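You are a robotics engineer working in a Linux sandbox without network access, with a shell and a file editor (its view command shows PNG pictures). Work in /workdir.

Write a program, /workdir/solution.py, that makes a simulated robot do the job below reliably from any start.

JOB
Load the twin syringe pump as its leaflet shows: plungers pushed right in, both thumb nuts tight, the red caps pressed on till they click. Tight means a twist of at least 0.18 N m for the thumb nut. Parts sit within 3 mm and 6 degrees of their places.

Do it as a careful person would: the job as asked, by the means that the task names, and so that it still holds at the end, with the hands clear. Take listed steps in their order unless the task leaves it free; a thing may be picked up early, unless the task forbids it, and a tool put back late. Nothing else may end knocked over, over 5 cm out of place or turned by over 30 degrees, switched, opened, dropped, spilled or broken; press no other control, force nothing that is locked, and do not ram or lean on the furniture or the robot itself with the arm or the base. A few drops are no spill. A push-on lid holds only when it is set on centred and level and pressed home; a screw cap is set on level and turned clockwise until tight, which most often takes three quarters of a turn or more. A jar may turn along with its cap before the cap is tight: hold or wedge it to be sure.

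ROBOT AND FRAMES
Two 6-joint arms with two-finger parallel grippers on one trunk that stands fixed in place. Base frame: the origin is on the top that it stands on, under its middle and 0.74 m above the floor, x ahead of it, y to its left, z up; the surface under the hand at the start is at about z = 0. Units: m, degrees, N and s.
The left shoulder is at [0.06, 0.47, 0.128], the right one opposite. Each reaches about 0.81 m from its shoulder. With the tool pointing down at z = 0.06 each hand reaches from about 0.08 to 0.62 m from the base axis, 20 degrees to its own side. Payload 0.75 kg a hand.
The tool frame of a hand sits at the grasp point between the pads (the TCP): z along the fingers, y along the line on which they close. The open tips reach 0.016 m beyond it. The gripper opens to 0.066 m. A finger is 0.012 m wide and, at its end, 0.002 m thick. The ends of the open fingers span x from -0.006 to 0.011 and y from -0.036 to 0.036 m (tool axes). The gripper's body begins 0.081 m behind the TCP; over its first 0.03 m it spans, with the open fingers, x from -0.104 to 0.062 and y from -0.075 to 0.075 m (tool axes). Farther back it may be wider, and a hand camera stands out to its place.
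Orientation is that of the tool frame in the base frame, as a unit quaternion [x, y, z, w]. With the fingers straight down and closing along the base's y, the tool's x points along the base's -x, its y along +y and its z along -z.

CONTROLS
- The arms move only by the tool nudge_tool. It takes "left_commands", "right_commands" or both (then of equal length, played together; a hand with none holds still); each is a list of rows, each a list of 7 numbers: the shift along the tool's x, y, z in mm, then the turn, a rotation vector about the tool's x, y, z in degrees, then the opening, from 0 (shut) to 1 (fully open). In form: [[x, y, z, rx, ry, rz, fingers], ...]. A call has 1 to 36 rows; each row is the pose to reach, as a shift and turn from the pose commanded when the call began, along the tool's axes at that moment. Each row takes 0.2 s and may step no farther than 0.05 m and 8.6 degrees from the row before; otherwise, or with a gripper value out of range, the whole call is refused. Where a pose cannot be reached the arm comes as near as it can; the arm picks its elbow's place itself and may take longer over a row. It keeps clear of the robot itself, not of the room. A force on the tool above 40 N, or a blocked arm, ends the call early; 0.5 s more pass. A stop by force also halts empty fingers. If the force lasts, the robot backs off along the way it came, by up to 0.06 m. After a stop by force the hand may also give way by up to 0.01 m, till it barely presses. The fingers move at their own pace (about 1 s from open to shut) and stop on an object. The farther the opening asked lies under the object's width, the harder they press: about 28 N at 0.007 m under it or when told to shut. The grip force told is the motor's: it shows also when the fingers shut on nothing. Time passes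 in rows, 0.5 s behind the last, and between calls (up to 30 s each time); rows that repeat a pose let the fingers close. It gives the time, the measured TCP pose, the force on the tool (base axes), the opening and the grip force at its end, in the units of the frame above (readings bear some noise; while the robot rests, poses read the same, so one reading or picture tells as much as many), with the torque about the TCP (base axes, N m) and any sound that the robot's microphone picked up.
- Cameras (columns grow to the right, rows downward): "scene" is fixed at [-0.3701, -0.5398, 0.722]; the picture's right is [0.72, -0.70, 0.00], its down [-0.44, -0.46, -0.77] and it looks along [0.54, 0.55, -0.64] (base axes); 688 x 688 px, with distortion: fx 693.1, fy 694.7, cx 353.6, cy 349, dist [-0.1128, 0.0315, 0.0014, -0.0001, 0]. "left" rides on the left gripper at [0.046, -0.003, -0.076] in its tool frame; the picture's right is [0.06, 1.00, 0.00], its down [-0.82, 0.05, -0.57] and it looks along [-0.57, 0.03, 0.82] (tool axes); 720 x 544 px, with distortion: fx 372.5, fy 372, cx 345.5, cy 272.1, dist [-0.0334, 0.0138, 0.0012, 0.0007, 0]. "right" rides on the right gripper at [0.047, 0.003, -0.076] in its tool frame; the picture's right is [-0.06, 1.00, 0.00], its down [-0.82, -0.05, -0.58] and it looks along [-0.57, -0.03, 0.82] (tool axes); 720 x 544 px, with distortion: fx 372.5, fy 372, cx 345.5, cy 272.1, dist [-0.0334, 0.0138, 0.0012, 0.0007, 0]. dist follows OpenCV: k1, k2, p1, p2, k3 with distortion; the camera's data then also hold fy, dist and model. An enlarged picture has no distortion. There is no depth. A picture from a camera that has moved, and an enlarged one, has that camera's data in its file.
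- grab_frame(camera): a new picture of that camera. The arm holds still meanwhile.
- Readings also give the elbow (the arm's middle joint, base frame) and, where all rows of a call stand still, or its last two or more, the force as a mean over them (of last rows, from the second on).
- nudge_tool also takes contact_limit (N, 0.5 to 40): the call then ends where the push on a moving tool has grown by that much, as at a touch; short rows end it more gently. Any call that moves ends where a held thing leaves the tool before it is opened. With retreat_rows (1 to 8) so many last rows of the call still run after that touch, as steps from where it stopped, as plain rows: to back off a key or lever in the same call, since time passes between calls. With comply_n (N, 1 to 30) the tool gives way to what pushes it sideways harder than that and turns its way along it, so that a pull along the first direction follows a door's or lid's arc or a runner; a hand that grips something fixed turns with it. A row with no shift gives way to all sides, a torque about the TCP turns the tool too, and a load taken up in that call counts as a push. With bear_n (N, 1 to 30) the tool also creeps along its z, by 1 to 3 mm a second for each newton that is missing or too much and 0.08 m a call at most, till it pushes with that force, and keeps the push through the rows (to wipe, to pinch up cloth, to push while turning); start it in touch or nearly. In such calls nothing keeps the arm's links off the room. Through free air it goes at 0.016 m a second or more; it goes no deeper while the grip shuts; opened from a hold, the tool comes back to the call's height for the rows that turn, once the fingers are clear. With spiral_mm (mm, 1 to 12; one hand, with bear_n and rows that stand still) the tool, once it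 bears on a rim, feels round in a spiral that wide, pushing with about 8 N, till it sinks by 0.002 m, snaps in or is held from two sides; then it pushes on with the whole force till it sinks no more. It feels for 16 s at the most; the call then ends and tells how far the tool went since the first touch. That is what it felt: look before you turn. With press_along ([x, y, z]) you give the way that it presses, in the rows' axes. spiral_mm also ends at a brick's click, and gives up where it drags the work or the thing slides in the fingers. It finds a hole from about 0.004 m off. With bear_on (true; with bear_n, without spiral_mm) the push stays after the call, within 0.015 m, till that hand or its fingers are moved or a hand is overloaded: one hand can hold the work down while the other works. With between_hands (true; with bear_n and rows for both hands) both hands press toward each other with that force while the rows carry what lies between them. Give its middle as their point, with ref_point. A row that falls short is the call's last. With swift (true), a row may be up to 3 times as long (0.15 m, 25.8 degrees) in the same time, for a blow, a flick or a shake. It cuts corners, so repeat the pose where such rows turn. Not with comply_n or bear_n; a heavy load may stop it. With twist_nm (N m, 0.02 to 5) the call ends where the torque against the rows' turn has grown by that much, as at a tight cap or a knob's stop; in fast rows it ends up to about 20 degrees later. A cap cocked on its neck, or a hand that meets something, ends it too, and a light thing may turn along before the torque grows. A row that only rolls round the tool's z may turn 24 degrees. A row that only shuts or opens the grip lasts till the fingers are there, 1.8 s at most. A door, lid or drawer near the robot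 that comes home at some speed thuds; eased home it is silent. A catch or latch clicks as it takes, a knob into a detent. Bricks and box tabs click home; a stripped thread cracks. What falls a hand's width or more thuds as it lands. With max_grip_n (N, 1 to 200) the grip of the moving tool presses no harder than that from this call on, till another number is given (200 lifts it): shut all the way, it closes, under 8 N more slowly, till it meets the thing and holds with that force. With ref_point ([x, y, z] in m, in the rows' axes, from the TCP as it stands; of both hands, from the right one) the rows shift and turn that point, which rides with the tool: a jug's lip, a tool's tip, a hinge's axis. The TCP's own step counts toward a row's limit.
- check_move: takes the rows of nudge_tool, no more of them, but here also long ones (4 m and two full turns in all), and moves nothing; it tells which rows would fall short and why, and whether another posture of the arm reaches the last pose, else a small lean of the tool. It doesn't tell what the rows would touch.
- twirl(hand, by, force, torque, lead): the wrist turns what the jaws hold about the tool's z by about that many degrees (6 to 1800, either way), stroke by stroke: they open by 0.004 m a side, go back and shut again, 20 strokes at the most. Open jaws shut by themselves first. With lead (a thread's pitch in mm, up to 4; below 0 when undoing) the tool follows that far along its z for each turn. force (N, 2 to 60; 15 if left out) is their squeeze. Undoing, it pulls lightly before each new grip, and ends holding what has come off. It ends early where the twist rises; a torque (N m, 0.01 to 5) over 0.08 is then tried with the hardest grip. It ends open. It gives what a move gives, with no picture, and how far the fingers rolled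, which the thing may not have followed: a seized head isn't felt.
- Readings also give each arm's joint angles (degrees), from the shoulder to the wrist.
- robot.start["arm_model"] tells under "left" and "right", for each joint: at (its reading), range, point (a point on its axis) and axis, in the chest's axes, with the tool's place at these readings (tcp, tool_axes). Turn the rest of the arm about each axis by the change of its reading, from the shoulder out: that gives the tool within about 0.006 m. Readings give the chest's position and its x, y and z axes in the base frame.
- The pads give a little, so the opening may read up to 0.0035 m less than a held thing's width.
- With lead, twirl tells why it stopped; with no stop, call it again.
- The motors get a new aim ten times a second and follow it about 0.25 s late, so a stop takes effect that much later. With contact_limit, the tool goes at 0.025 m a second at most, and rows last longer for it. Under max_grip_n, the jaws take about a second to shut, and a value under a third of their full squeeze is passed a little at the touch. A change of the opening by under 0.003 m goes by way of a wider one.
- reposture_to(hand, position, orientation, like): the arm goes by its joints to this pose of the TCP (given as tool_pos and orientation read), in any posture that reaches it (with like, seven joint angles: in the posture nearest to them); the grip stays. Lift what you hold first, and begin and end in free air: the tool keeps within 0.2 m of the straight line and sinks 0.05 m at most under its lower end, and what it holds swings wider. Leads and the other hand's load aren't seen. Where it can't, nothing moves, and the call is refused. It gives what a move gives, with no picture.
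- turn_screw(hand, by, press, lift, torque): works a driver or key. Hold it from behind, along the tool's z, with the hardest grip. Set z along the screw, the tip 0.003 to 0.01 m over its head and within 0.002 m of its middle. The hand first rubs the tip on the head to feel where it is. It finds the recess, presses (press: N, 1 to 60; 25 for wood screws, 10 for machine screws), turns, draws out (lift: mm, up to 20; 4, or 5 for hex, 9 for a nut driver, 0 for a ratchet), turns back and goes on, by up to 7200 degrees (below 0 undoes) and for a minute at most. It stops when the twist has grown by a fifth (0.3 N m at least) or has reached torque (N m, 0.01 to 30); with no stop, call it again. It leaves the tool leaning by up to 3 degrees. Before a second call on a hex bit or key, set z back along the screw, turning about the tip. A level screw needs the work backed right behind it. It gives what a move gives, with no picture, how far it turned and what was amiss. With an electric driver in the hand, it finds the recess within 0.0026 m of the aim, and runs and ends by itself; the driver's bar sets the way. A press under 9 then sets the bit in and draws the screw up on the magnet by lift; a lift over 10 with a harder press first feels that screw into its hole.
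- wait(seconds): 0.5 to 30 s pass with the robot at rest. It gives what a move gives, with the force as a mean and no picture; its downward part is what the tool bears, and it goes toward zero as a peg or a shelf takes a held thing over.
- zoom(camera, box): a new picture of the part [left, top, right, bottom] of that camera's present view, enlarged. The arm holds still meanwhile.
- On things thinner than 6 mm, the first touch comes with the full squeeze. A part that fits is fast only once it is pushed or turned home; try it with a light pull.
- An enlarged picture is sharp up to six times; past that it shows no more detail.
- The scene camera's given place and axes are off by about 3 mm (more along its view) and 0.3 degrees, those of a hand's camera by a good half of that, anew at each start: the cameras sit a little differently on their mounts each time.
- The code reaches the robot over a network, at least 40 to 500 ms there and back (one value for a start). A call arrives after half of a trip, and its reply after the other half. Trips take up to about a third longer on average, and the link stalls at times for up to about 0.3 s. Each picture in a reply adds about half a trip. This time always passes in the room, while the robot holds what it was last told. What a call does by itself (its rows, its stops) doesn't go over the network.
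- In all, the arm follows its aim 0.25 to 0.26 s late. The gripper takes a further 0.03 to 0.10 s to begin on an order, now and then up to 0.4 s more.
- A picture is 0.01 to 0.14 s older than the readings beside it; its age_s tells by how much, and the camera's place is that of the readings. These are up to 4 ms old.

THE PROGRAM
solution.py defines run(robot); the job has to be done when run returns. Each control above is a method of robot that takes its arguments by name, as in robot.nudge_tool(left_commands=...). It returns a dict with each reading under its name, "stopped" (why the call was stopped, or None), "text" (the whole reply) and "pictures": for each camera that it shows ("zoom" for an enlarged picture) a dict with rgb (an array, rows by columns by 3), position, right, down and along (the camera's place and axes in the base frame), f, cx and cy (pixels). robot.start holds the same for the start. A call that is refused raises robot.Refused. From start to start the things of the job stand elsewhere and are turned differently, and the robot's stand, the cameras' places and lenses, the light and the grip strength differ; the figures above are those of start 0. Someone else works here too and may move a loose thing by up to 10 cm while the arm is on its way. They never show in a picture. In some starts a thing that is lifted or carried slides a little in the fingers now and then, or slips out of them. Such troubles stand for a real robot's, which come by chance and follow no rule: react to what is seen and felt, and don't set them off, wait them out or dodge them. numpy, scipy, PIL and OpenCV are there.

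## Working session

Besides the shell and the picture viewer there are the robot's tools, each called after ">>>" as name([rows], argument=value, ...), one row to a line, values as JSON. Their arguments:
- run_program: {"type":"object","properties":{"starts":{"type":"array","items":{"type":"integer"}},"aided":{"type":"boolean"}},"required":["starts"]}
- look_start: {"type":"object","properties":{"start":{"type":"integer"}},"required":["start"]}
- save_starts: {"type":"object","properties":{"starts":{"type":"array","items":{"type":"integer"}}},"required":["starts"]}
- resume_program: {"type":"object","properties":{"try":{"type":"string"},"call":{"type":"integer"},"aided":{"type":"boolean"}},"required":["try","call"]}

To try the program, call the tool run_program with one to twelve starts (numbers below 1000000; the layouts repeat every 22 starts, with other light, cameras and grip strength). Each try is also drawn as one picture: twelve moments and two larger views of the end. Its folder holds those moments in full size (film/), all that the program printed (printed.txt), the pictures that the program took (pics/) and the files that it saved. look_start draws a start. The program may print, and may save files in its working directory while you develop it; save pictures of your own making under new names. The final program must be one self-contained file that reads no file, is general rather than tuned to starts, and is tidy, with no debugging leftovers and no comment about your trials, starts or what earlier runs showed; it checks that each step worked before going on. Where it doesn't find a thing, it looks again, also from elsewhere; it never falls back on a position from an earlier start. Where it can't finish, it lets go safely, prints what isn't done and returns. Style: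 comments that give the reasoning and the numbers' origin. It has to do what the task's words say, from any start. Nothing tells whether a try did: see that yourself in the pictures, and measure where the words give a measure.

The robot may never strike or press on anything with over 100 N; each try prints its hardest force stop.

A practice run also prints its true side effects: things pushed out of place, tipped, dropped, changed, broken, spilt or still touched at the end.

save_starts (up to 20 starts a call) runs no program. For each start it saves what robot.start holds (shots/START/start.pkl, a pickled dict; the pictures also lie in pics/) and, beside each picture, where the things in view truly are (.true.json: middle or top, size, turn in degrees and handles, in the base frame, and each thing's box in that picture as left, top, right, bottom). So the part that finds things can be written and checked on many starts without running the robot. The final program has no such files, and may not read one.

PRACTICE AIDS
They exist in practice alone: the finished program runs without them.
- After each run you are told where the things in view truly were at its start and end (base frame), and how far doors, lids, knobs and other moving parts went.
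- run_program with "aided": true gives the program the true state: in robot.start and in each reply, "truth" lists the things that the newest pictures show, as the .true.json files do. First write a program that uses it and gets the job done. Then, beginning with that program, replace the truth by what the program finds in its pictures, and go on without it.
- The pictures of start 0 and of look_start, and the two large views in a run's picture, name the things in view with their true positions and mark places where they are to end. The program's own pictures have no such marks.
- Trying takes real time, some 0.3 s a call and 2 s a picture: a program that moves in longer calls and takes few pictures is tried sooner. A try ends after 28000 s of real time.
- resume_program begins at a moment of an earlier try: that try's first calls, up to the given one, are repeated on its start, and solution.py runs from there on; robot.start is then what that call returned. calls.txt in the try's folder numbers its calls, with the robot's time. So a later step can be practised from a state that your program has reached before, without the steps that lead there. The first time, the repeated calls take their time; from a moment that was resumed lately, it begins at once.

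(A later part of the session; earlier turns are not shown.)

```bash
cd /workdir && cat src/60_task*
```

```text
# ----------------------------------------------------------------------------------------------
# Handling: taking a part up, bringing it to a pose, letting it go.
# ----------------------------------------------------------------------------------------------

class Hands:
    def __init__(self, robot):
        self.robot, self.world = robot, World(robot)

    def go(self, arm, pose):
        arm.travel(route(self.world, arm, pose))

    def park(self, arm):
        pose = tool_pose([0.33, arm.shoulder[1], 0.33], 0)
        if apart(arm.pose(), pose)[0] > 0.04:
            self.go(arm, pose)

    def take_turn(self, arm):
        for other in self.world.arms:
            if other is not arm:
                self.park(other)

    def scan(self, eye, things, points=None, hints=()):
        """One picture, searched for those of these things that are lost; true if none is left."""
        world = self.world
        picture = world.picture(eye, points, closest=6)
        world.match(picture, eye, world.landmarks)
        finder = Finder(world, picture, eye)
        return all([thing.found or finder.find(thing, hints) for thing in things])

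    def hover(self, point, distance):
        """Brings a free hand's camera over a point; gives that camera, if any can get there."""
        view = lookout(self.world, point, distance)
        if view:
            self.take_turn(view[0])
            view[0].grip(FULL_OPENING)
            view[0].spent.append(view[1])
            self.go(*view)
            return view[0].eye

    def search(self, things, near=None, hints=()):
        """Looks for lost things: where one was last, with the scene camera, then all over the table."""
        world = self.world

        def from_above(x, y, distance):
            eye = self.hover([x, y, 0.01], distance)
            return eye and self.scan(eye, things, hints=hints)
        if near is not None and from_above(*near[:2], 0.27):
            return
        for arm in world.arms:
            self.park(arm)
        for y0, y1 in ((-500, 50), (-100, 450)) if world.known() else ((-500, 450),):
            if self.scan(world.scene, things, box('mat', -50, 480, y0, y1, 0, 60).corners, hints):
                return
        # Till the leaflet is known, the hands stay higher than its top.
        distance = 0.33 if world.known(LEAFLET) else 0.42
        for y, x in itertools.product((-0.36, -0.18, 0, 0.18, 0.36), (0.28, 0.08)):
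            if from_above(x, y, distance):
                return
        raise Trouble('not found: ' + ', '.join(thing.name for thing in things if not thing.found))

    def orient(self, eye, cap):
        """A cap's outline is the same either way round, but its groove lies 2 mm off its middle,
        toward the open end. True if the groove shows."""
        picture = self.world.picture(eye, apply(cap.pose(), CAP.corners), closest=4)
        if not self.world.match(picture, eye, [cap]):
            return False
        if abs(cap.pose()[2, 1]) > 0.6:  # it stands on end, and will be laid flat first
            return True
        pose = inv(eye.pose()) @ cap.pose()
        facing = 6.5 * MM * unit(inv(pose)[:3, 3] * [1, 0, 1])
        offsets = np.arange(-3.5, 3.5, 0.1) * MM
        rings = [rot(Y, a) @ facing + CAP.middle + np.outer(offsets, Y) for a in range(-40, 41, 10)]
        u = np.clip(picture.project(apply(pose, rings)) + 0.5, 0, picture.size - 1).astype(int)
        red = picture.rgb[u[..., 1], u[..., 0], 0].mean(0)
        say('groove', offsets[red.argmin()] * 1e3, red.min() / np.median(red))
        if offsets[red.argmin()] > 0:
            cap.put(cap.pose() @ CAP.flip(Z), spread(2, 3))
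        return red.min() < 0.9 * np.median(red)

    def locate(self, parts):
        """Finds parts and confirms each in a further, closer picture: two views also fix its height."""
        world, doubtful, near = self.world, list(parts), None
        world.decoys, fresh = [], set()
        for _ in range(len(parts) + 6):
            lost = [part for part in doubtful if not part.found]
            if lost:
                self.search(lost, near)
                fresh.update(lost)
            part = doubtful[0]
            near = part.middle()
            eye = self.hover(near, 0.2)
            if eye is None:
                raise Trouble(f'the {part.name} lies out of reach')
            picture = world.picture(eye)
            world.match(picture, eye, world.landmarks)
            for other in list(doubtful):
                seen = apply(inv(eye.pose()), other.middle())
                if np.linalg.norm(seen) < 0.3 and picture.shows(picture.project(seen), 40):
                    other.loosen(lying(other.pose(), 1.5, 2, 1))
                    if world.match(picture, eye, [other]) and (other.shape is not CAP or self.orient(eye, other)):
                        doubtful.remove(other)
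            if not doubtful:
                return
            if part in doubtful:
                part.lose()
                if not Finder(world, picture, eye).find(part) and part in fresh:
                    world.decoys.append(near)
                fresh.add(part)
        raise Trouble(f'the {doubtful[0].name} does not show clearly')

    def relocate(self, part, *hints):
        """Finds a part afresh. Moved along its length, it would still half fit where it was."""
        if part.found:
            near, hints = part.middle(), (part.pose(), *hints)
            part.lose()
            self.search([part], near, hints)
        self.locate([part])

    def survey(self):
        world = self.world
        for arm in world.arms:
            arm.grip(FULL_OPENING)
            arm.travel(sweep(arm, [arm.angles, raised(arm, arm.angles, max(0.33 - arm.pose()[2, 3], 0.01))]))
        for arm in world.arms:
            self.park(arm)
            world.calibrate(arm)
        self.search(world.things[:3])
        world.mat_end = world.pump.middle()[1] - 0.62  # the pump stands that far from it
        self.locate(world.things[3:])

    def see(self, arm, thing, *landmarks):
        """Looks at a thing with a hand's camera; true if it and the first landmark are where expected."""
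        points = None if landmarks else apply(thing.pose(), thing.shape.corners)
        # A pinch lets a part slide between the pads and pivot on them: mostly a little, at times far.
        for slide in (1, 6) if thing is arm.load else (0,):
            own = adjoint(inv(thing.local))
            thing.loosen(own @ spread([1, 0.1, 1], [0.2, 2, 0.2]) @ own.T * slide ** 2)
            seen = self.world.look(arm.eye, [thing, *landmarks], points, closest=1.3)
            if thing in seen:
                break
        return all(one in seen for one in (thing, *landmarks[:1]))

    def check(self, arm, thing, *landmarks):
        expected = thing.pose()
        if not self.see(arm, thing, *landmarks):
            names = ' and the '.join(one.name for one in (thing, *landmarks[:1]))
            raise Trouble(f'the picture does not show the {names} as expected')
        if apart(expected, thing.pose())[1] > 120:
            raise Trouble(f'the {thing.name} is the other way round than it seemed')

    def reach(self, part, hold):
        """Brings the open fingers round a part, looking at it three times on the way down."""
        arm, arm.width = hold.arm, part.shape.widths[hold.grip]

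        def tool(height):
            return shift(height * Z) @ part.pose() @ hold.twin @ part.shape.grips[hold.grip]
        self.take_turn(arm)
        arm.grip(hold.opening)
        self.go(arm, tool(0.055))
        for height, within in ((0.055, 8 * MM), (0.022, (hold.opening - arm.width) / 8), (0, 1 * MM)):
            arm.settle(tool(height), within)
            self.check(arm, part)
        for _ in range(3):
            arm.settle(tool(0), 1 * MM)
            if apart(arm.pose(), tool(0))[0] < 3.5 * MM:
                return
            # A fingertip stands on something and sticks there, so the hand comes down afresh.
            self.withdraw(arm, 0.008)
            arm.settle(tool(0.012), 1 * MM)
            self.check(arm, part)
        raise Trouble(f'the fingers do not get round the {part.name}')

    def pick(self, part, hold):
        arm = hold.arm
        self.reach(part, hold)
        arm.grip(0)
        arm.load, arm.source = part, part.pose()
        # As the pads shut they may turn it and it may pivot on them, but it hardly rolls between them.
        own = adjoint(frame((inv(part.pose() @ hold.twin) @ arm.pose())[:3, :3]))
        part.put(part.pose() @ hold.twin, own @ spread(1.5, [0.8, 2, 2]) @ own.T, arm)
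        if not arm.holding():
            raise Trouble(f'the fingers have not closed on the {part.name}')

    def lift(self, arm):
        self.withdraw(arm, 0.05)
        self.check(arm, arm.load)
        say('held', arm.load.local[:3, 3] * 1e3, arm.opening, arm.reply[arm.name + '_finger_force'])

    def let_go(self, arm):
        part, arm.load = arm.load, None
        part.put(part.pose(), spread(1.5, 2))
        arm.grip(arm.width + LOOSE)

    def withdraw(self, arm, height=0.045):
        arm.travel(arm.line(shift(height * Z) @ arm.pose(), 8 * MM))

    def lay_down(self, arm, wanted):
        """Lowers the held part till something bears it, at the wanted pose or on a free spot near it."""
        part = arm.load
        for _ in range(3):
            tool, held = set_aside(self.world, arm, wanted), part.local
            self.go(arm, shift(0.045 * Z) @ tool)
            self.check(arm, part)
            if apart(held, part.local)[1] < 4:  # else it has pivoted on the way
                break
        tool = tool @ held @ inv(part.local)
        for height in (0.028, 0.012):
            arm.travel(arm.line(shift(height * Z) @ tool))
        arm.push(shift(-0.008 * Z) @ tool, -Z, 6, apply(part.local, part.shape.middle))
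        self.let_go(arm)
        if abs(arm.pose()[2, 1]) > 0.3:  # one finger is under the part: it has to slide out
            arm.travel(arm.line(arm.pose() @ shift(-0.02 * Z)))
        self.withdraw(arm)

    def fetch(self, part, seat, approach):
        """Gets a part into a hand that can bring it to its seat, by way of the table if need be."""
        for _ in range(6):
            hold, spot = plan(self.world, part, seat, approach, movable=True)
            if hold is None:
                raise Trouble(f'no hand can take the {part.name} as it lies')
            upset = not part.shape.alike(part.pose(), part.shape.rests[0])
            hold.arm.spent.append(part.pose() @ hold.twin @ part.shape.grips[hold.grip])  # till it has worked
            self.pick(part, hold)
            self.lift(hold.arm)
            hold.arm.spent.pop()
            if spot is None:
                return hold.arm
            self.lay_down(hold.arm, spot)
            if upset or not self.see(hold.arm, part):
                self.relocate(part)
        raise Trouble(f'the {part.name} does not come to lie as a hand needs it')

    def free(self, arm):
        """Empties a hand after some trouble, and takes it up and away."""
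        if arm.load and arm.holding():
            self.lay_down(arm, arm.source)
        elif arm.load:
            self.let_go(arm)
        elif arm.fingers == 0:
            arm.grip(arm.opening + LOOSE)
        if arm.pose()[2, 3] < 0.15:
            self.withdraw(arm)

    def recover(self):
        """Clears the hands after some trouble, and makes sure of the pump and the board."""
        world = self.world
        for arm in world.arms:
            self.free(arm)
        for arm in world.arms:
            self.park(arm)
        picture = world.picture(world.scene, box('mat', -50, 480, -500, 450, 0, 60).corners)
        seen = world.match(picture, world.scene, world.landmarks)
        for landmark in world.landmarks:
            if landmark not in seen:
                near = landmark.middle() if landmark.found else None
                landmark.lose()
                self.search([landmark], near)
```

```bash
cd /workdir && cat src/70_job* src/40_arm*
```

```text
# ----------------------------------------------------------------------------------------------
# The job, in the leaflet's order.
# ----------------------------------------------------------------------------------------------

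class Seat:
    """A part's place on the pump, in mm in the pump's frame, and how the part gets there.

    It goes in along `way`, led by its point `nose`. At `gap` short of the place it is still 3 to
    4 mm clear of everything. It has to be aimed to within `fit`, may be pushed with `force` (N),
    and is home when it is seen less than `slack` short: caught on anything, it would be more.
    """

    def __init__(self, shape, place, way, gap, fit, slack, force=10, nose=(0, 0, 0)):
        self.shape, self.pose, self.way, self.force = shape, shift(np.array(place) * MM), way, force
        self.gap, self.fit, self.slack, self.nose = gap * MM, fit * MM, slack * MM, np.array(nose) * MM


# A nut drops over its stud's pilot to a height of 100 mm, and is tight 6 mm further down.
NUT_TRAVEL = 5.8 * MM
# N m: the 0.18 that is asked, a fifth more for the wrist's gears, and three times a mean reading's
# scatter. A weak grip slips before that; then two strokes that reach the first two terms will do.
TIGHT_TWIST, SLIP_TWIST = 0.27, 0.22
SEATS = ([Seat(BARREL, (x, -5.5, 75), -Z, 12, 1, 2.5) for x in (-34, 34)]
         + [Seat(BAR, (0, 12, 85.2), -Z, 24, 1.3, 3), Seat(NUT, (0, 12, 100), -Z, 9, 0.9, 2)]
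         + [Seat(PLUNGER, (x, -49.5, 75.3), Y, 89, 0.9, 1.5, 5, (0, 125, 0)) for x in (-34, 34)]
         + [Seat(YOKE, (0, -66.2, 59.2), -Z, 50, 1.2, 3), Seat(NUT, (0, -66.2, 100), -Z, 9, 0.9, 2)]
         + [Seat(CAP, (x, 86, 75), -Y, 11, 1, 2, 7) for x in (-34, 34)])


class Job(Hands):
    def __init__(self, robot):
        super().__init__(robot)
        self.surveyed, self.done = False, []
        self.troubled, self.troubles = None, collections.Counter()
        # A picture that shows next to nothing can leave a fit without a solution: that is a ValueError.
        self.setbacks = (Trouble, robot.Refused, ValueError)

    def goal(self, seat, short=0.0):
        return self.world.pump.pose() @ shift(-seat.way * short) @ seat.pose

    def approach(self, seat, run_up=0.03):
        """Shifts from a seat at which the hand has to be free: on its way in, and up from there."""
        way = self.world.pump.pose()[:3, :3] @ seat.way
        return [-way * short for short in (0, seat.gap / 2, seat.gap + run_up)] + [run_up * Z]

    def offset(self, part, seat):
        """How far a part's middle is short of its place, and how far to the side of it."""
        offset = apply(inv(self.goal(seat)), part.middle()) - part.shape.middle
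        return -offset @ seat.way, np.linalg.norm(np.cross(offset, seat.way))

    def engaged(self, part, seat):
        """Whether a part is on its way into a seat, so that it can only go in or out along it."""
        short, aside = self.offset(part, seat)
        return -0.01 < short < seat.gap - 3 * MM and aside < 5 * MM

    def stance(self, arm, seat, twins):
        """The twin of the held part with which the hand is best placed at the seat."""
        part = arm.load
        tools = self.goal(seat) @ twins @ inv(part.local)
        cost = stances(arm, Room(self.world, part), tools, arm.width + 0.002, self.approach(seat, 0.015))
        if not np.isfinite(cost.min()):
            raise Trouble(f'the {part.name} sits in the hand so that it cannot go to its place')
        return twins[cost.argmin()]

    def aim(self, arm, seat, twin, landmarks):
        """Brings the held part to the mouth of its seat, by looks and moves."""
        part, nose = arm.load, apply(inv(twin), seat.nose)
        way = self.goal(seat)[:3, :3] @ seat.way
        # A run-up in one direction takes the play out of the joints.
        for extra, within in [(20, 5 * MM), (9, 3 * MM)] + [(0, 0.85 * seat.fit)] * 5:
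            def goal():
                return self.goal(seat, seat.gap + extra * MM) @ twin @ inv(part.local)
            arm.settle(goal(), within, apply(part.local, nose), way)
            # The fingers hide much of the pump: one poor picture of it is no reason to give up.
            if not self.see(arm, part, *landmarks) and extra < 20:
                self.check(arm, part, *landmarks)
            self.stance(arm, seat, twin[None])
            miss = arm.miss(goal(), apply(part.local, nose), way)
            say('align', miss / MM, step_between(goal(), arm.pose())[3:] * 57.3)
            if not extra and np.linalg.norm(miss) < seat.fit and apart(goal(), arm.pose())[1] < 1.5:
                return

    def drive(self, arm, seat, twin, landmarks):
        """Pushes the held part on into its seat, while that gains ground. True if it is home."""
        part, way = arm.load, self.goal(seat)[:3, :3] @ seat.way
        short = self.offset(part, seat)[0]
        # The first stretch goes straight on as it was aimed; after that the seat guides the part.
        past = 4 * MM if seat.way[1] else 1 * MM  # what goes in downward needs no pressing
        goal = shift(way * min(short + past, 0.06)) @ arm.pose()
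        while True:
            before, arm.sounds = short, []
            arm.push(goal, way, seat.force, apply(part.local @ inv(twin), seat.nose))
            if arm.sounds[-1:] == ['snap']:
                return True
            self.check(arm, part, *landmarks)
            short, aside = self.offset(part, seat)
            say('  == pushed short %.1f aside %.1f' % (short / MM, aside / MM))
            if short < seat.slack and aside < 4 * MM and seat.shape is not CAP:
                return True
            if before - short < 2 * MM:
                return False
            goal = self.goal(seat, -4 * MM) @ twin @ inv(part.local)

    def insert(self, arm, seat):
        """Brings the held part into its seat; where it catches, it is drawn back and aimed anew."""
        part, way = arm.load, self.goal(seat)[:3, :3] @ seat.way
        # Plungers and caps go onto a barrel, which has some play in its saddles.
        landmarks = [self.world.pump] + [barrel for barrel in self.world.known(BARREL)
                                         if seat.way[1] and self.offset(barrel, seat)[1] < 0.01]
        twin = self.stance(arm, seat, part.shape.twins)
        if not self.engaged(part, seat):
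            self.go(arm, self.goal(seat, seat.gap + 0.035) @ twin @ inv(part.local))
        for _ in range(4):
            home = False
            try:
                if not self.engaged(part, seat):
                    self.aim(arm, seat, twin, landmarks)
                home = self.drive(arm, seat, twin, landmarks)
                if home:
                    return
            finally:
                if not home and arm.holding():
                    back = seat.gap + 0.03 - self.offset(part, seat)[0]
                    arm.travel(arm.line(shift(-way * back) @ arm.pose(), 5 * MM))
        raise Trouble(f'the {part.name} does not go into its place')

    def stroke(self, arm, stride, friction):
        """Turns a gripped nut till the wrist's range ends, the nut is tight or the pads slip round it.
        Gives the highest twist that three readings in a row bear out."""
        twists, borne_out, step, anchor = [0, 0], 0, 5, arm.pose()
        while arm.angles[5] < 150 and borne_out < TIGHT_TWIST:
            twists.append(arm.roll(min(step, 156 - arm.angles[5])) - friction)
            borne_out, level = max(borne_out, np.mean(twists[-3:])), max(twists[-2:])
            if level < 0.1:
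                step, anchor = stride, arm.pose()
            else:
                step = np.clip((TIGHT_TWIST - level) / 0.012, 2, 15)
            if apart(anchor, arm.pose())[0] > 2 * MM or arm.opening < arm.width - 4 * MM:  # slipping pads walk off
                break
        say(friction, np.round(twists, 2).tolist())
        return borne_out

    def tighten(self, arm, nut, seat):
        """Screws a nut down its stud in strokes of the wrist, taking a new grip for each."""
        running, reached = [], [0, 0]
        for _ in range(14):
            arm.roll(-158 - arm.angles[5])
            running += [arm.roll(3) for _ in range(1 if running else 3)]
            nut.loosen(spread([0.1, 0.1, 1], 0.1))
            self.check(arm, nut, self.world.pump)
            height, tool = self.offset(nut, seat)[0], arm.pose()
            say('stroke', height * 1e3, self.offset(nut, seat)[1] * 1e3)
            upright = frame(turn_onto(tool[:3, 2], -Z) @ tool[:3, :3], self.goal(seat, height + 0.02)[:3, 3])
            if np.linalg.norm(arm.miss(upright, 0.012 * Z, Z)) > 6 * MM:
                raise Trouble('the fingers have slid off the thumb nut')
            arm.settle(upright, 1 * MM, 0.012 * Z, Z)
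            arm.grip(0)
            # At the end the twist can rise by 0.3 N m in 18 degrees, so the last two turns go in short steps.
            stride = 156 if height > 2.3 * MM - NUT_TRAVEL and max(reached) < 0.1 else 15
            reached = sorted([*reached, self.stroke(arm, stride, np.mean(running))])
            arm.grip(arm.width + LOOSE)
            if reached[-1] >= TIGHT_TWIST or reached[-2] >= SLIP_TWIST:
                return
        raise Trouble('the thumb nut does not get tight')

    def install(self, part, seat):
        pump, goal, approach = self.world.pump, self.goal(seat), self.approach(seat)
        if self.engaged(part, seat):
            hold, _ = plan(self.world, part, goal, approach, movable=False)
            if hold is None:
                raise Trouble(f'no hand can get at the {part.name} in its place')
            arm = hold.arm
            # A nut may be on its thread already: it must not be pulled at.
            (self.reach if seat.shape is NUT else self.pick)(part, hold)
        else:
            arm = self.fetch(part, goal, approach)
        if arm.load:
            self.insert(arm, seat)
            self.let_go(arm)
        part.put(part.pose(), spread(1.5, 2), pump)
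        if seat.shape is NUT:
            self.tighten(arm, part, seat)
        self.withdraw(arm)
        self.check(arm, part, pump)
        short, aside = self.offset(part, seat)
        say('  == released', part.name, short * 1e3, aside * 1e3, arm.sounds)
        short += NUT_TRAVEL * (seat.shape is NUT)
        if seat.shape is CAP and arm.sounds[-1:] != ['snap']:
            raise Trouble('the cap has popped off its catch again')
        if short > seat.slack + 0.5 * MM or aside > 3.5 * MM:
            raise Trouble(f'the {part.name} is {np.hypot(short, aside) / MM:.0f} mm off its place')

    def choose(self, seat):
        """The part for a seat: one that is in it already, else the least troubled, else the nearest.

        A part that has strayed gets a second try at once: the fuller the pump, the less room there is beside it.
        """
        def rank(part):
            rounds, second_try = divmod(self.troubles[part], 2)
            if not part.found:
                return True, rounds, -second_try, 1
            return (not self.engaged(part, seat), rounds, -second_try,
                    np.linalg.norm(part.middle() - self.goal(seat)[:3, 3]))
        return min((part for part in self.world.things if part.shape is seat.shape and part not in self.done), key=rank)

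    def review(self, part):
        """Looks at things anew after trouble with a part. Till the bar is on, the barrels lie loose."""
        loose = self.done[:] if len(self.done) < 3 else []
        self.recover()
        self.relocate(part, self.goal(SEATS[len(self.done)]))  # it may have dropped into its seat
        if loose:
            self.locate(loose)
        for barrel, seat in zip(loose, SEATS):
            if np.abs(self.offset(barrel, seat)).max() > 4 * MM:
                self.done = self.done[:SEATS.index(seat)]
            else:
                barrel.put(barrel.pose(), spread(1.5, 2), self.world.pump)

    def step(self):
        """Fills the next seat. After trouble it looks at things anew, and may go on with a like part."""
        part = self.troubled
        try:
            if not self.surveyed:
                self.survey()
                self.surveyed = True
            if part:
                self.review(part)
            seat = SEATS[len(self.done)]
            part = self.choose(seat)
            if not part.found:
                self.locate([part])
            self.install(part, seat)
            self.done.append(part)
            self.troubled = None
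        except self.setbacks as trouble:
            say('TROUBLE', trouble, '' if isinstance(trouble, Trouble) else __import__('traceback').format_exc())
            self.troubles[part] += 1
            if self.troubles[part] > 12:
                raise
            print(f'trying again: {trouble}')
            self.troubled = part

    def work(self):
        try:
            while len(self.done) < len(SEATS):
                self.step()
        except self.setbacks as trouble:
            print(f'giving up: {trouble}')

    def finish(self):
        for arm in self.world.arms:
            try:
                self.free(arm)
                self.park(arm)
            except self.setbacks as trouble:
                print(f'the {arm.name} hand is not clear: {trouble}')


def run(robot):
    job = Job(robot)
    job.work()
    job.finish()
    for seat in SEATS[len(job.done):]:
        print(f'not done: {seat.shape.name}')
# ----------------------------------------------------------------------------------------------
# The arms.
# ----------------------------------------------------------------------------------------------

# Links in m, from the robot's arm model: the upper arm runs 0.3 up and 0.06 ahead to the elbow.
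UPPER_ARM, CRANK, FOREARM, HAND = np.hypot(.06, .3), np.degrees(np.arctan2(.06, .3)), 0.3, 0.2
# The joints' ranges less a few degrees. Near 0 the wrist's pitch is singular, so it stays above 15.
LOWEST, HIGHEST = np.array([-170, -98, 30, -170, 15, -168]), np.array([170, 66, 168, 170, 120, 168])
FULL_OPENING = 0.066
# N m a degree with which each joint's motor pulls toward its aim.
STIFFNESS = np.array([0.75, 4.6, 4.0, 1.35, 0.65, 0.2])
# What the joints' true angles differ from their readings by: a part that stays for the whole start
# (degrees, then m of the shoulder's place), and a part that changes with the posture.
LASTING = np.r_[1.2, 1.2, 1.2, 2.5, 2.5, 2.5, 3 * MM, 3 * MM, 2 * MM]
PASSING = np.r_[.3, .3, .3, .7, .7, .7, 1.5 * MM, 1.5 * MM, 1.5 * MM]


class Trouble(Exception):
    """A step did not go as meant; the text says what was seen or felt."""


class Arm:
    """One arm: its kinematics, its errors in the filter, and moves that allow for its friction.

    Joint angles are six, in degrees, each positive about its own axis.
    """

    found = True

    def __init__(self, robot, belief, name):
        self.robot, self.belief, self.name = robot, belief, name
        self.shoulder = np.array([0.06, 0.47 if name == 'left' else -0.47, 0.128])
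        self.slot, self.errors = belief.enrol(self, 18), np.zeros(18)
        belief.reset(self.slot, np.diag(np.r_[LASTING, PASSING] ** 2))
        self.sounds = []
        self.note(robot.start)
        self.aim, self.looked_at = self.angles, self.angles
        self.play = np.zeros(6)
        self.fingers = min(self.opening / FULL_OPENING, 1)
        self.load = self.width = self.source = None  # the part held, its width there, and where it lay
        self.spent = []  # tool poses that are not to be tried again: failed takes, views already had
        self.eye = Body(belief, name)
        self.mount, self.pictures = inv(self.read) @ Picture(robot.start['pictures'][name]).given, 0
        self.eye.put(self.pose() @ self.mount, spread(1.8, 0.25), self)

    def forward(self, q):
        elbow = shift(self.shoulder) @ spin(Z, q[0]) @ spin(Y, q[1]) @ shift([.06, 0, .3])
        wrist = elbow @ spin(Y, q[2]) @ shift(FOREARM * Z)
        return wrist @ spin(Z, q[3]) @ spin(Y, q[4]) @ spin(Z, q[5]) @ shift(HAND * Z)

    def inverse(self, poses):
        """Joint angles for one pose or many, elbow up; beyond reach the elbow is left straight."""
        wrist = poses[..., :3, 3] - HAND * poses[..., :3, 2] - self.shoulder
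        out, up = np.hypot(wrist[..., 0], wrist[..., 1]), wrist[..., 2]
        bend = np.arccos(np.clip((out ** 2 + up ** 2 - UPPER_ARM ** 2 - FOREARM ** 2)
                                 / (2 * UPPER_ARM * FOREARM), -1, 1))
        yaw = np.arctan2(wrist[..., 1], wrist[..., 0])
        lean = np.arctan2(out, up) - np.arctan2(FOREARM * np.sin(bend), UPPER_ARM + FOREARM * np.cos(bend))
        forearm = Rotation.from_euler('ZY', np.stack([yaw, lean + bend], -1)).as_matrix()
        W = np.swapaxes(forearm, -1, -2) @ poses[..., :3, :3]
        q = [yaw, lean, bend, np.arctan2(W[..., 1, 2], W[..., 0, 2]), np.arccos(np.clip(W[..., 2, 2], -1, 1)),
             np.arctan2(W[..., 2, 1], -W[..., 2, 0])]
        return np.degrees(np.stack(q, -1)) + [0, -CRANK, CRANK, 0, 0, 0]

    def note(self, reply):
        self.reply = reply
        turn = Rotation.from_quat(reply[self.name + '_orientation']).as_matrix()
        self.read = frame(turn, reply[self.name + '_tool_pos'])
        self.angles = self.inverse(self.read)
        self.opening = reply[self.name + '_opening']
        self.force = np.array(reply[self.name + '_force'])
        for line in reply['text'].splitlines():
            if line.startswith('heard:'):
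                self.sounds += re.findall('snap|pop', line)

    def pose(self, angles=None):
        """Where the tool truly is at these readings, as far as is known."""
        error = self.errors[:9] + self.errors[9:]
        return shift(error[6:]) @ self.forward((self.angles if angles is None else angles) + error[:6])

    def angles_for(self, poses):
        """The readings at which the tool truly is at these poses."""
        error = self.errors[:9] + self.errors[9:]
        return self.inverse(shift(-error[6:]) @ poses) - error[:6]

    def reaches(self, poses):
        q = self.angles_for(poses)
        return np.all((q > LOWEST) & (q < HIGHEST), -1)

    def forearms(self, poses):
        """Points along the forearm for each of these tool poses."""
        yaw, lean = np.radians(self.angles_for(poses)[:, :2] + [0, CRANK]).T
        elbow = self.shoulder + UPPER_ARM * np.c_[np.sin(lean) * np.cos(yaw), np.sin(lean) * np.sin(yaw), np.cos(lean)]
        return np.linspace(elbow, poses[:, :3, 3] - HAND * poses[:, :3, 2], 7, axis=1)

    def slope(self):
        own = np.kron(np.eye(2), self.pose()[:3, :3].T) @ np.c_[self.jacobian(np.zeros(3)), np.eye(6, 3)]
        slope = np.zeros((6, len(self.belief.covariance)))
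        slope[:, self.slot] = np.tile(own, 2)
        return slope

    def correct(self, change):
        self.errors = self.errors + change

    def note_picture(self, picture):
        """Takes the readings from a picture's camera pose, and loosens the filter for the way since
        the last: the posture's share of the error is forgotten over about 60 degrees of travel."""
        # The camera's pose is given more finely than the tool's; where it sits is averaged over pictures.
        self.pictures += 1
        self.mount = between(self.mount, inv(self.read) @ picture.given, 1 / self.pictures)
        self.angles = self.inverse(picture.given @ inv(self.mount))
        kept = np.exp(-(np.linalg.norm(self.angles - self.looked_at) + 0.5) / 60)
        passing, covariance = slice(self.slot.start + 9, self.slot.stop), self.belief.covariance
        covariance[passing] *= kept
        covariance[:, passing] *= kept
        covariance[passing, passing] += np.diag(PASSING ** 2) * (1 - kept ** 2)
        self.errors[9:] *= kept
        self.looked_at = self.angles

    def friction(self):
        """How far (degrees) each joint trails its aim: half the gap between going up and going down.

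        The shoulder's grows with the weight that it bears, and so with the wrist's reach.
        """
        pose = self.pose()
        reach = np.hypot(*(pose[:3, 3] - HAND * pose[:3, 2] - self.shoulder)[:2])
        return np.array([0.33, max(1.5 * reach, 0.4), 0.45, 0.1, 0.1, 0.33])

    def send(self, aims, **options):
        """Sends joint aims as rows. Gives why the robot stopped them, or None."""
        aims = list(aims)
        while aims:
            start = self.forward(self.aim)
            # A row's turn counts from the call's start, so a call has to end short of half a turn.
            turned = np.cumsum([apart(self.forward(a), self.forward(b))[1] for a, b in zip([self.aim] + aims, aims)])
            count = min((turned < 165).sum(), 36)
            batch, aims = aims[:count], aims[count:]
            steps = [step_between(start, self.forward(aim)) for aim in batch]
            rows = [[*map(float, np.r_[s[:3] / MM, np.degrees(s[3:]), self.fingers])] for s in steps]
            self.note(self.robot.nudge_tool(**{self.name + '_commands': rows}, **options))
            # A row that falls short ends the call as well, and the robot then aims at what it has reached.
            stopped = self.reply['stopped'] or ''.join(re.findall('out of reach.*', self.reply['text']))
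            if stopped:
                self.aim, self.play = self.angles, np.zeros(6)
                return stopped
            self.aim = batch[-1]
        return None

    def follow(self, path):
        """Moves through these readings. A joint that turns back is first led across its friction."""
        band, play, passed, aim, aims = 0.85 * self.friction(), self.play, self.angles, self.aim, []
        for angles in path:
            step = np.where(np.abs(angles - passed) > 0.03, angles - passed, 0)
            led = np.where(step > 0, np.maximum(play, band), np.where(step < 0, np.minimum(play, -band), play))
            aim, play, passed = aim + step + led - play, led, passed + step
            aims.append(aim)
        stopped = self.send(aims + aims[-1:] * (len(aims) > 2))
        if not stopped:
            short = np.abs(path[-1] - path[0]).max() < 4
            self.play = np.clip(play + short * (passed - self.angles), -1.5 * band, 1.5 * band)
        return stopped

    def travel(self, path):
        stopped = self.follow(path)
        if stopped:
            raise Trouble(f'the {self.name} arm was stopped on its way: {stopped}')

    def line(self, pose, pace=10 * MM):
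        """Readings along the straight line from here to a pose, a row (0.2 s) apart."""
        here = self.pose()
        distance, turn = apart(here, pose)
        rows = int(max(distance / pace, turn / 3)) + 1
        return self.angles_for(np.array([between(here, pose, (k + 1) / rows) for k in range(rows)]))

    def jacobian(self, point):
        """How a point of the tool shifts, and the tool turns (base axes), for a degree of each joint."""
        here = self.pose() @ shift(point)
        steps = [step_between(here, self.pose(self.angles + 0.01 * j) @ shift(point)) for j in np.eye(6)]
        return np.kron(np.eye(2), here[:3, :3]) @ np.transpose(steps) / 0.01

    def miss(self, pose, point, free):
        """The shift (base axes) that a point of the tool lacks; along `free` it counts a fifth."""
        miss = apply(pose, point) - apply(self.pose(), point)
        return miss - 0.8 * free * (miss @ free)

    def trim(self, pose, point, free):
        """A small correction. The big joints stick and then jump, so the wrist does what it can."""
        here = self.pose()
        lacking = np.r_[apply(pose, point) - apply(here, point), here[:3, :3] @ step_between(here, pose)[3:]]
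        weights = np.eye(6) / np.radians(1)
        weights[:3, :3] = (np.eye(3) - 0.8 * np.outer(free, free)) / (0.3 * MM)
        slope = weights @ self.jacobian(point)
        reluctance = np.diag(1 / np.array([.15, .1, .15, 1, 1, 1]) ** 2)
        step = np.linalg.solve(slope.T @ slope + reluctance, slope.T @ weights @ lacking)
        before, change = self.angles, step + self.lead(step, 0.7) - self.play
        stopped = self.send(np.linspace(self.aim, self.aim + change, 6)[1:])
        if stopped:
            raise Trouble(f'the {self.name} arm was stopped: {stopped}')
        band = 1.3 * self.friction()
        self.play = np.clip(self.play + change - (self.angles - before), -band, band)

    def lead(self, step, share):
        """The lead over their friction that the joints need for this step; a slight one asks less."""
        band = share * self.friction()
        full = np.where(step > 0, np.maximum(self.play, band), np.minimum(self.play, -band))
        return self.play + np.minimum(np.abs(step) / 0.08, 1) * (full - self.play)

    def settle(self, pose, within=1 * MM, point=np.zeros(3), free=np.zeros(3), tries=7):
        """Goes straight to a pose in free air, then corrects till a point of the tool is there.

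        Each move scatters by about 1 mm, so the corrections go on till one happens to end well.
        """
        slack = self.aim - self.angles - self.play
        for _ in range(tries):
            distance, turn = apart(self.pose() @ shift(point), pose @ shift(point))
            if np.linalg.norm(self.miss(pose, point, free)) < within and turn < 0.6 + 0.4 * within / MM:
                break
            if distance > 3.5 * MM or turn > 1:
                self.travel(self.line(pose))
            else:
                self.trim(pose, point, free)
            if self.borne(-Z, point, slack + self.play) > 8:  # it stands on something: this is as low as it gets
                say('   settle stands on something', self.miss(pose, point, free) * 1e3, self.force)
                self.relieve(slack)
                break

    def give(self, point):
        """The degrees by which each joint yields to a newton, or a newton metre, at a point of the tool."""
        return np.degrees(self.jacobian(point).T) / STIFFNESS[:, None]

    def borne(self, way, point, free_lag):
        """The force (N) that holds a point of the tool up along `way`.

        The reported force is mostly the big joints' friction (up to 20 N upward), so the load is
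        reckoned from how much more the joints lag behind their aims than they do in free air.
        """
        # What each joint tells is blurred by its friction, by a seat's side forces (2 N, 0.1 N m) and
        # by the scatter of each call's aim, which is large in the joints of a stretched arm.
        give, scatter = self.give(point), np.linalg.inv(self.jacobian(np.zeros(3)))
        blur = (np.diag(0.5 * self.friction() + 0.1) ** 2 + give * np.repeat([2, 0.1], 3) ** 2 @ give.T
                + scatter @ spread(0.7, 0.3) @ scatter.T)
        bend = give[:, :3] @ way
        weights = np.linalg.solve(blur, bend)
        return max(weights @ (self.aim - self.angles - free_lag) / (weights @ bend), self.force[2] - 20)

    def relieve(self, slack):
        self.send(np.linspace(self.aim, self.angles + slack, 4)[1:])
        self.play = np.zeros(6)

    def push(self, goal, way, force, point):
        """Moves along `way` to the pose `goal`, or till a point of the tool is held up with so many
        newtons, and then takes the load off."""
        def at(short):
            return self.angles_for(shift(-way * short) @ goal)

        def distance():
            return (apply(goal, point) - apply(self.pose(), point)) @ way
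        left = aimed = distance()
        slack, lead = self.aim - self.angles - self.play, self.lead(at(left - 3 * MM) - at(left), 0.85)
        borne, heard, begun = 0, len(self.sounds), left
        while left > 0.5 * MM and borne < force and aimed > -0.03 and 'snap' not in self.sounds[heard:]:
            # Strides grow once the mouth of a seat is passed, and shrink with the load (about 1 N a mm).
            aimed -= min(np.clip(0.6 * (begun - left), 3 * MM, 9 * MM), left + 0.5 * MM, (force + 1 - borne) * 0.8 * MM)
            # The soft wrist is led by what the load bends it.
            aim = at(aimed) + slack + lead + 0.8 * max(borne, 0) * (self.give(point)[:, :3] @ way) * [0, 0, 0, 1, 1, 1]
            if self.send(np.linspace(self.aim, aim, 5)[1:]):
                return
            left, borne = distance(), self.borne(way, point, slack + lead)
            say('   push left %.1f borne %.1f' % (left * 1e3, borne), (apply(self.pose(), point) - apply(goal, point) + way * left) * 1e3, step_between(goal, self.pose())[3:] * 57.3, 'F', self.force)
        self.play = lead
        if borne > 2 and 'snap' not in self.sounds[heard:]:  # a pull of 1 N would undo a snap
            self.relieve(slack)

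    def roll(self, degrees):
        """Turns the last joint alone; gives the torque (N m) that it then bears, friction included."""
        stopped = self.send(np.linspace(self.aim, self.aim + np.eye(6)[5] * degrees, int(abs(degrees) / 20) + 2)[1:])
        # Pads that slip round a tight nut count as a loss of the held thing; the torque tells the rest.
        if stopped and 'left the tool' not in stopped:
            raise Trouble(f'the {self.name} wrist was stopped: {stopped}')
        self.play[5] = np.sign(degrees) * self.friction()[5]
        return -self.forward(self.angles)[:3, 2] @ self.reply[self.name + '_ft_torque']

    def holding(self):
        """Whether the fingers stand as wide as the load; their pads give by up to 3.5 mm."""
        return -0.006 < self.opening - self.width < 0.004

    def grip(self, opening, squeeze=200):
        self.fingers = float(np.clip(opening / FULL_OPENING, 0, 1))
        return self.send([self.aim] * 2, max_grip_n=squeeze)
```

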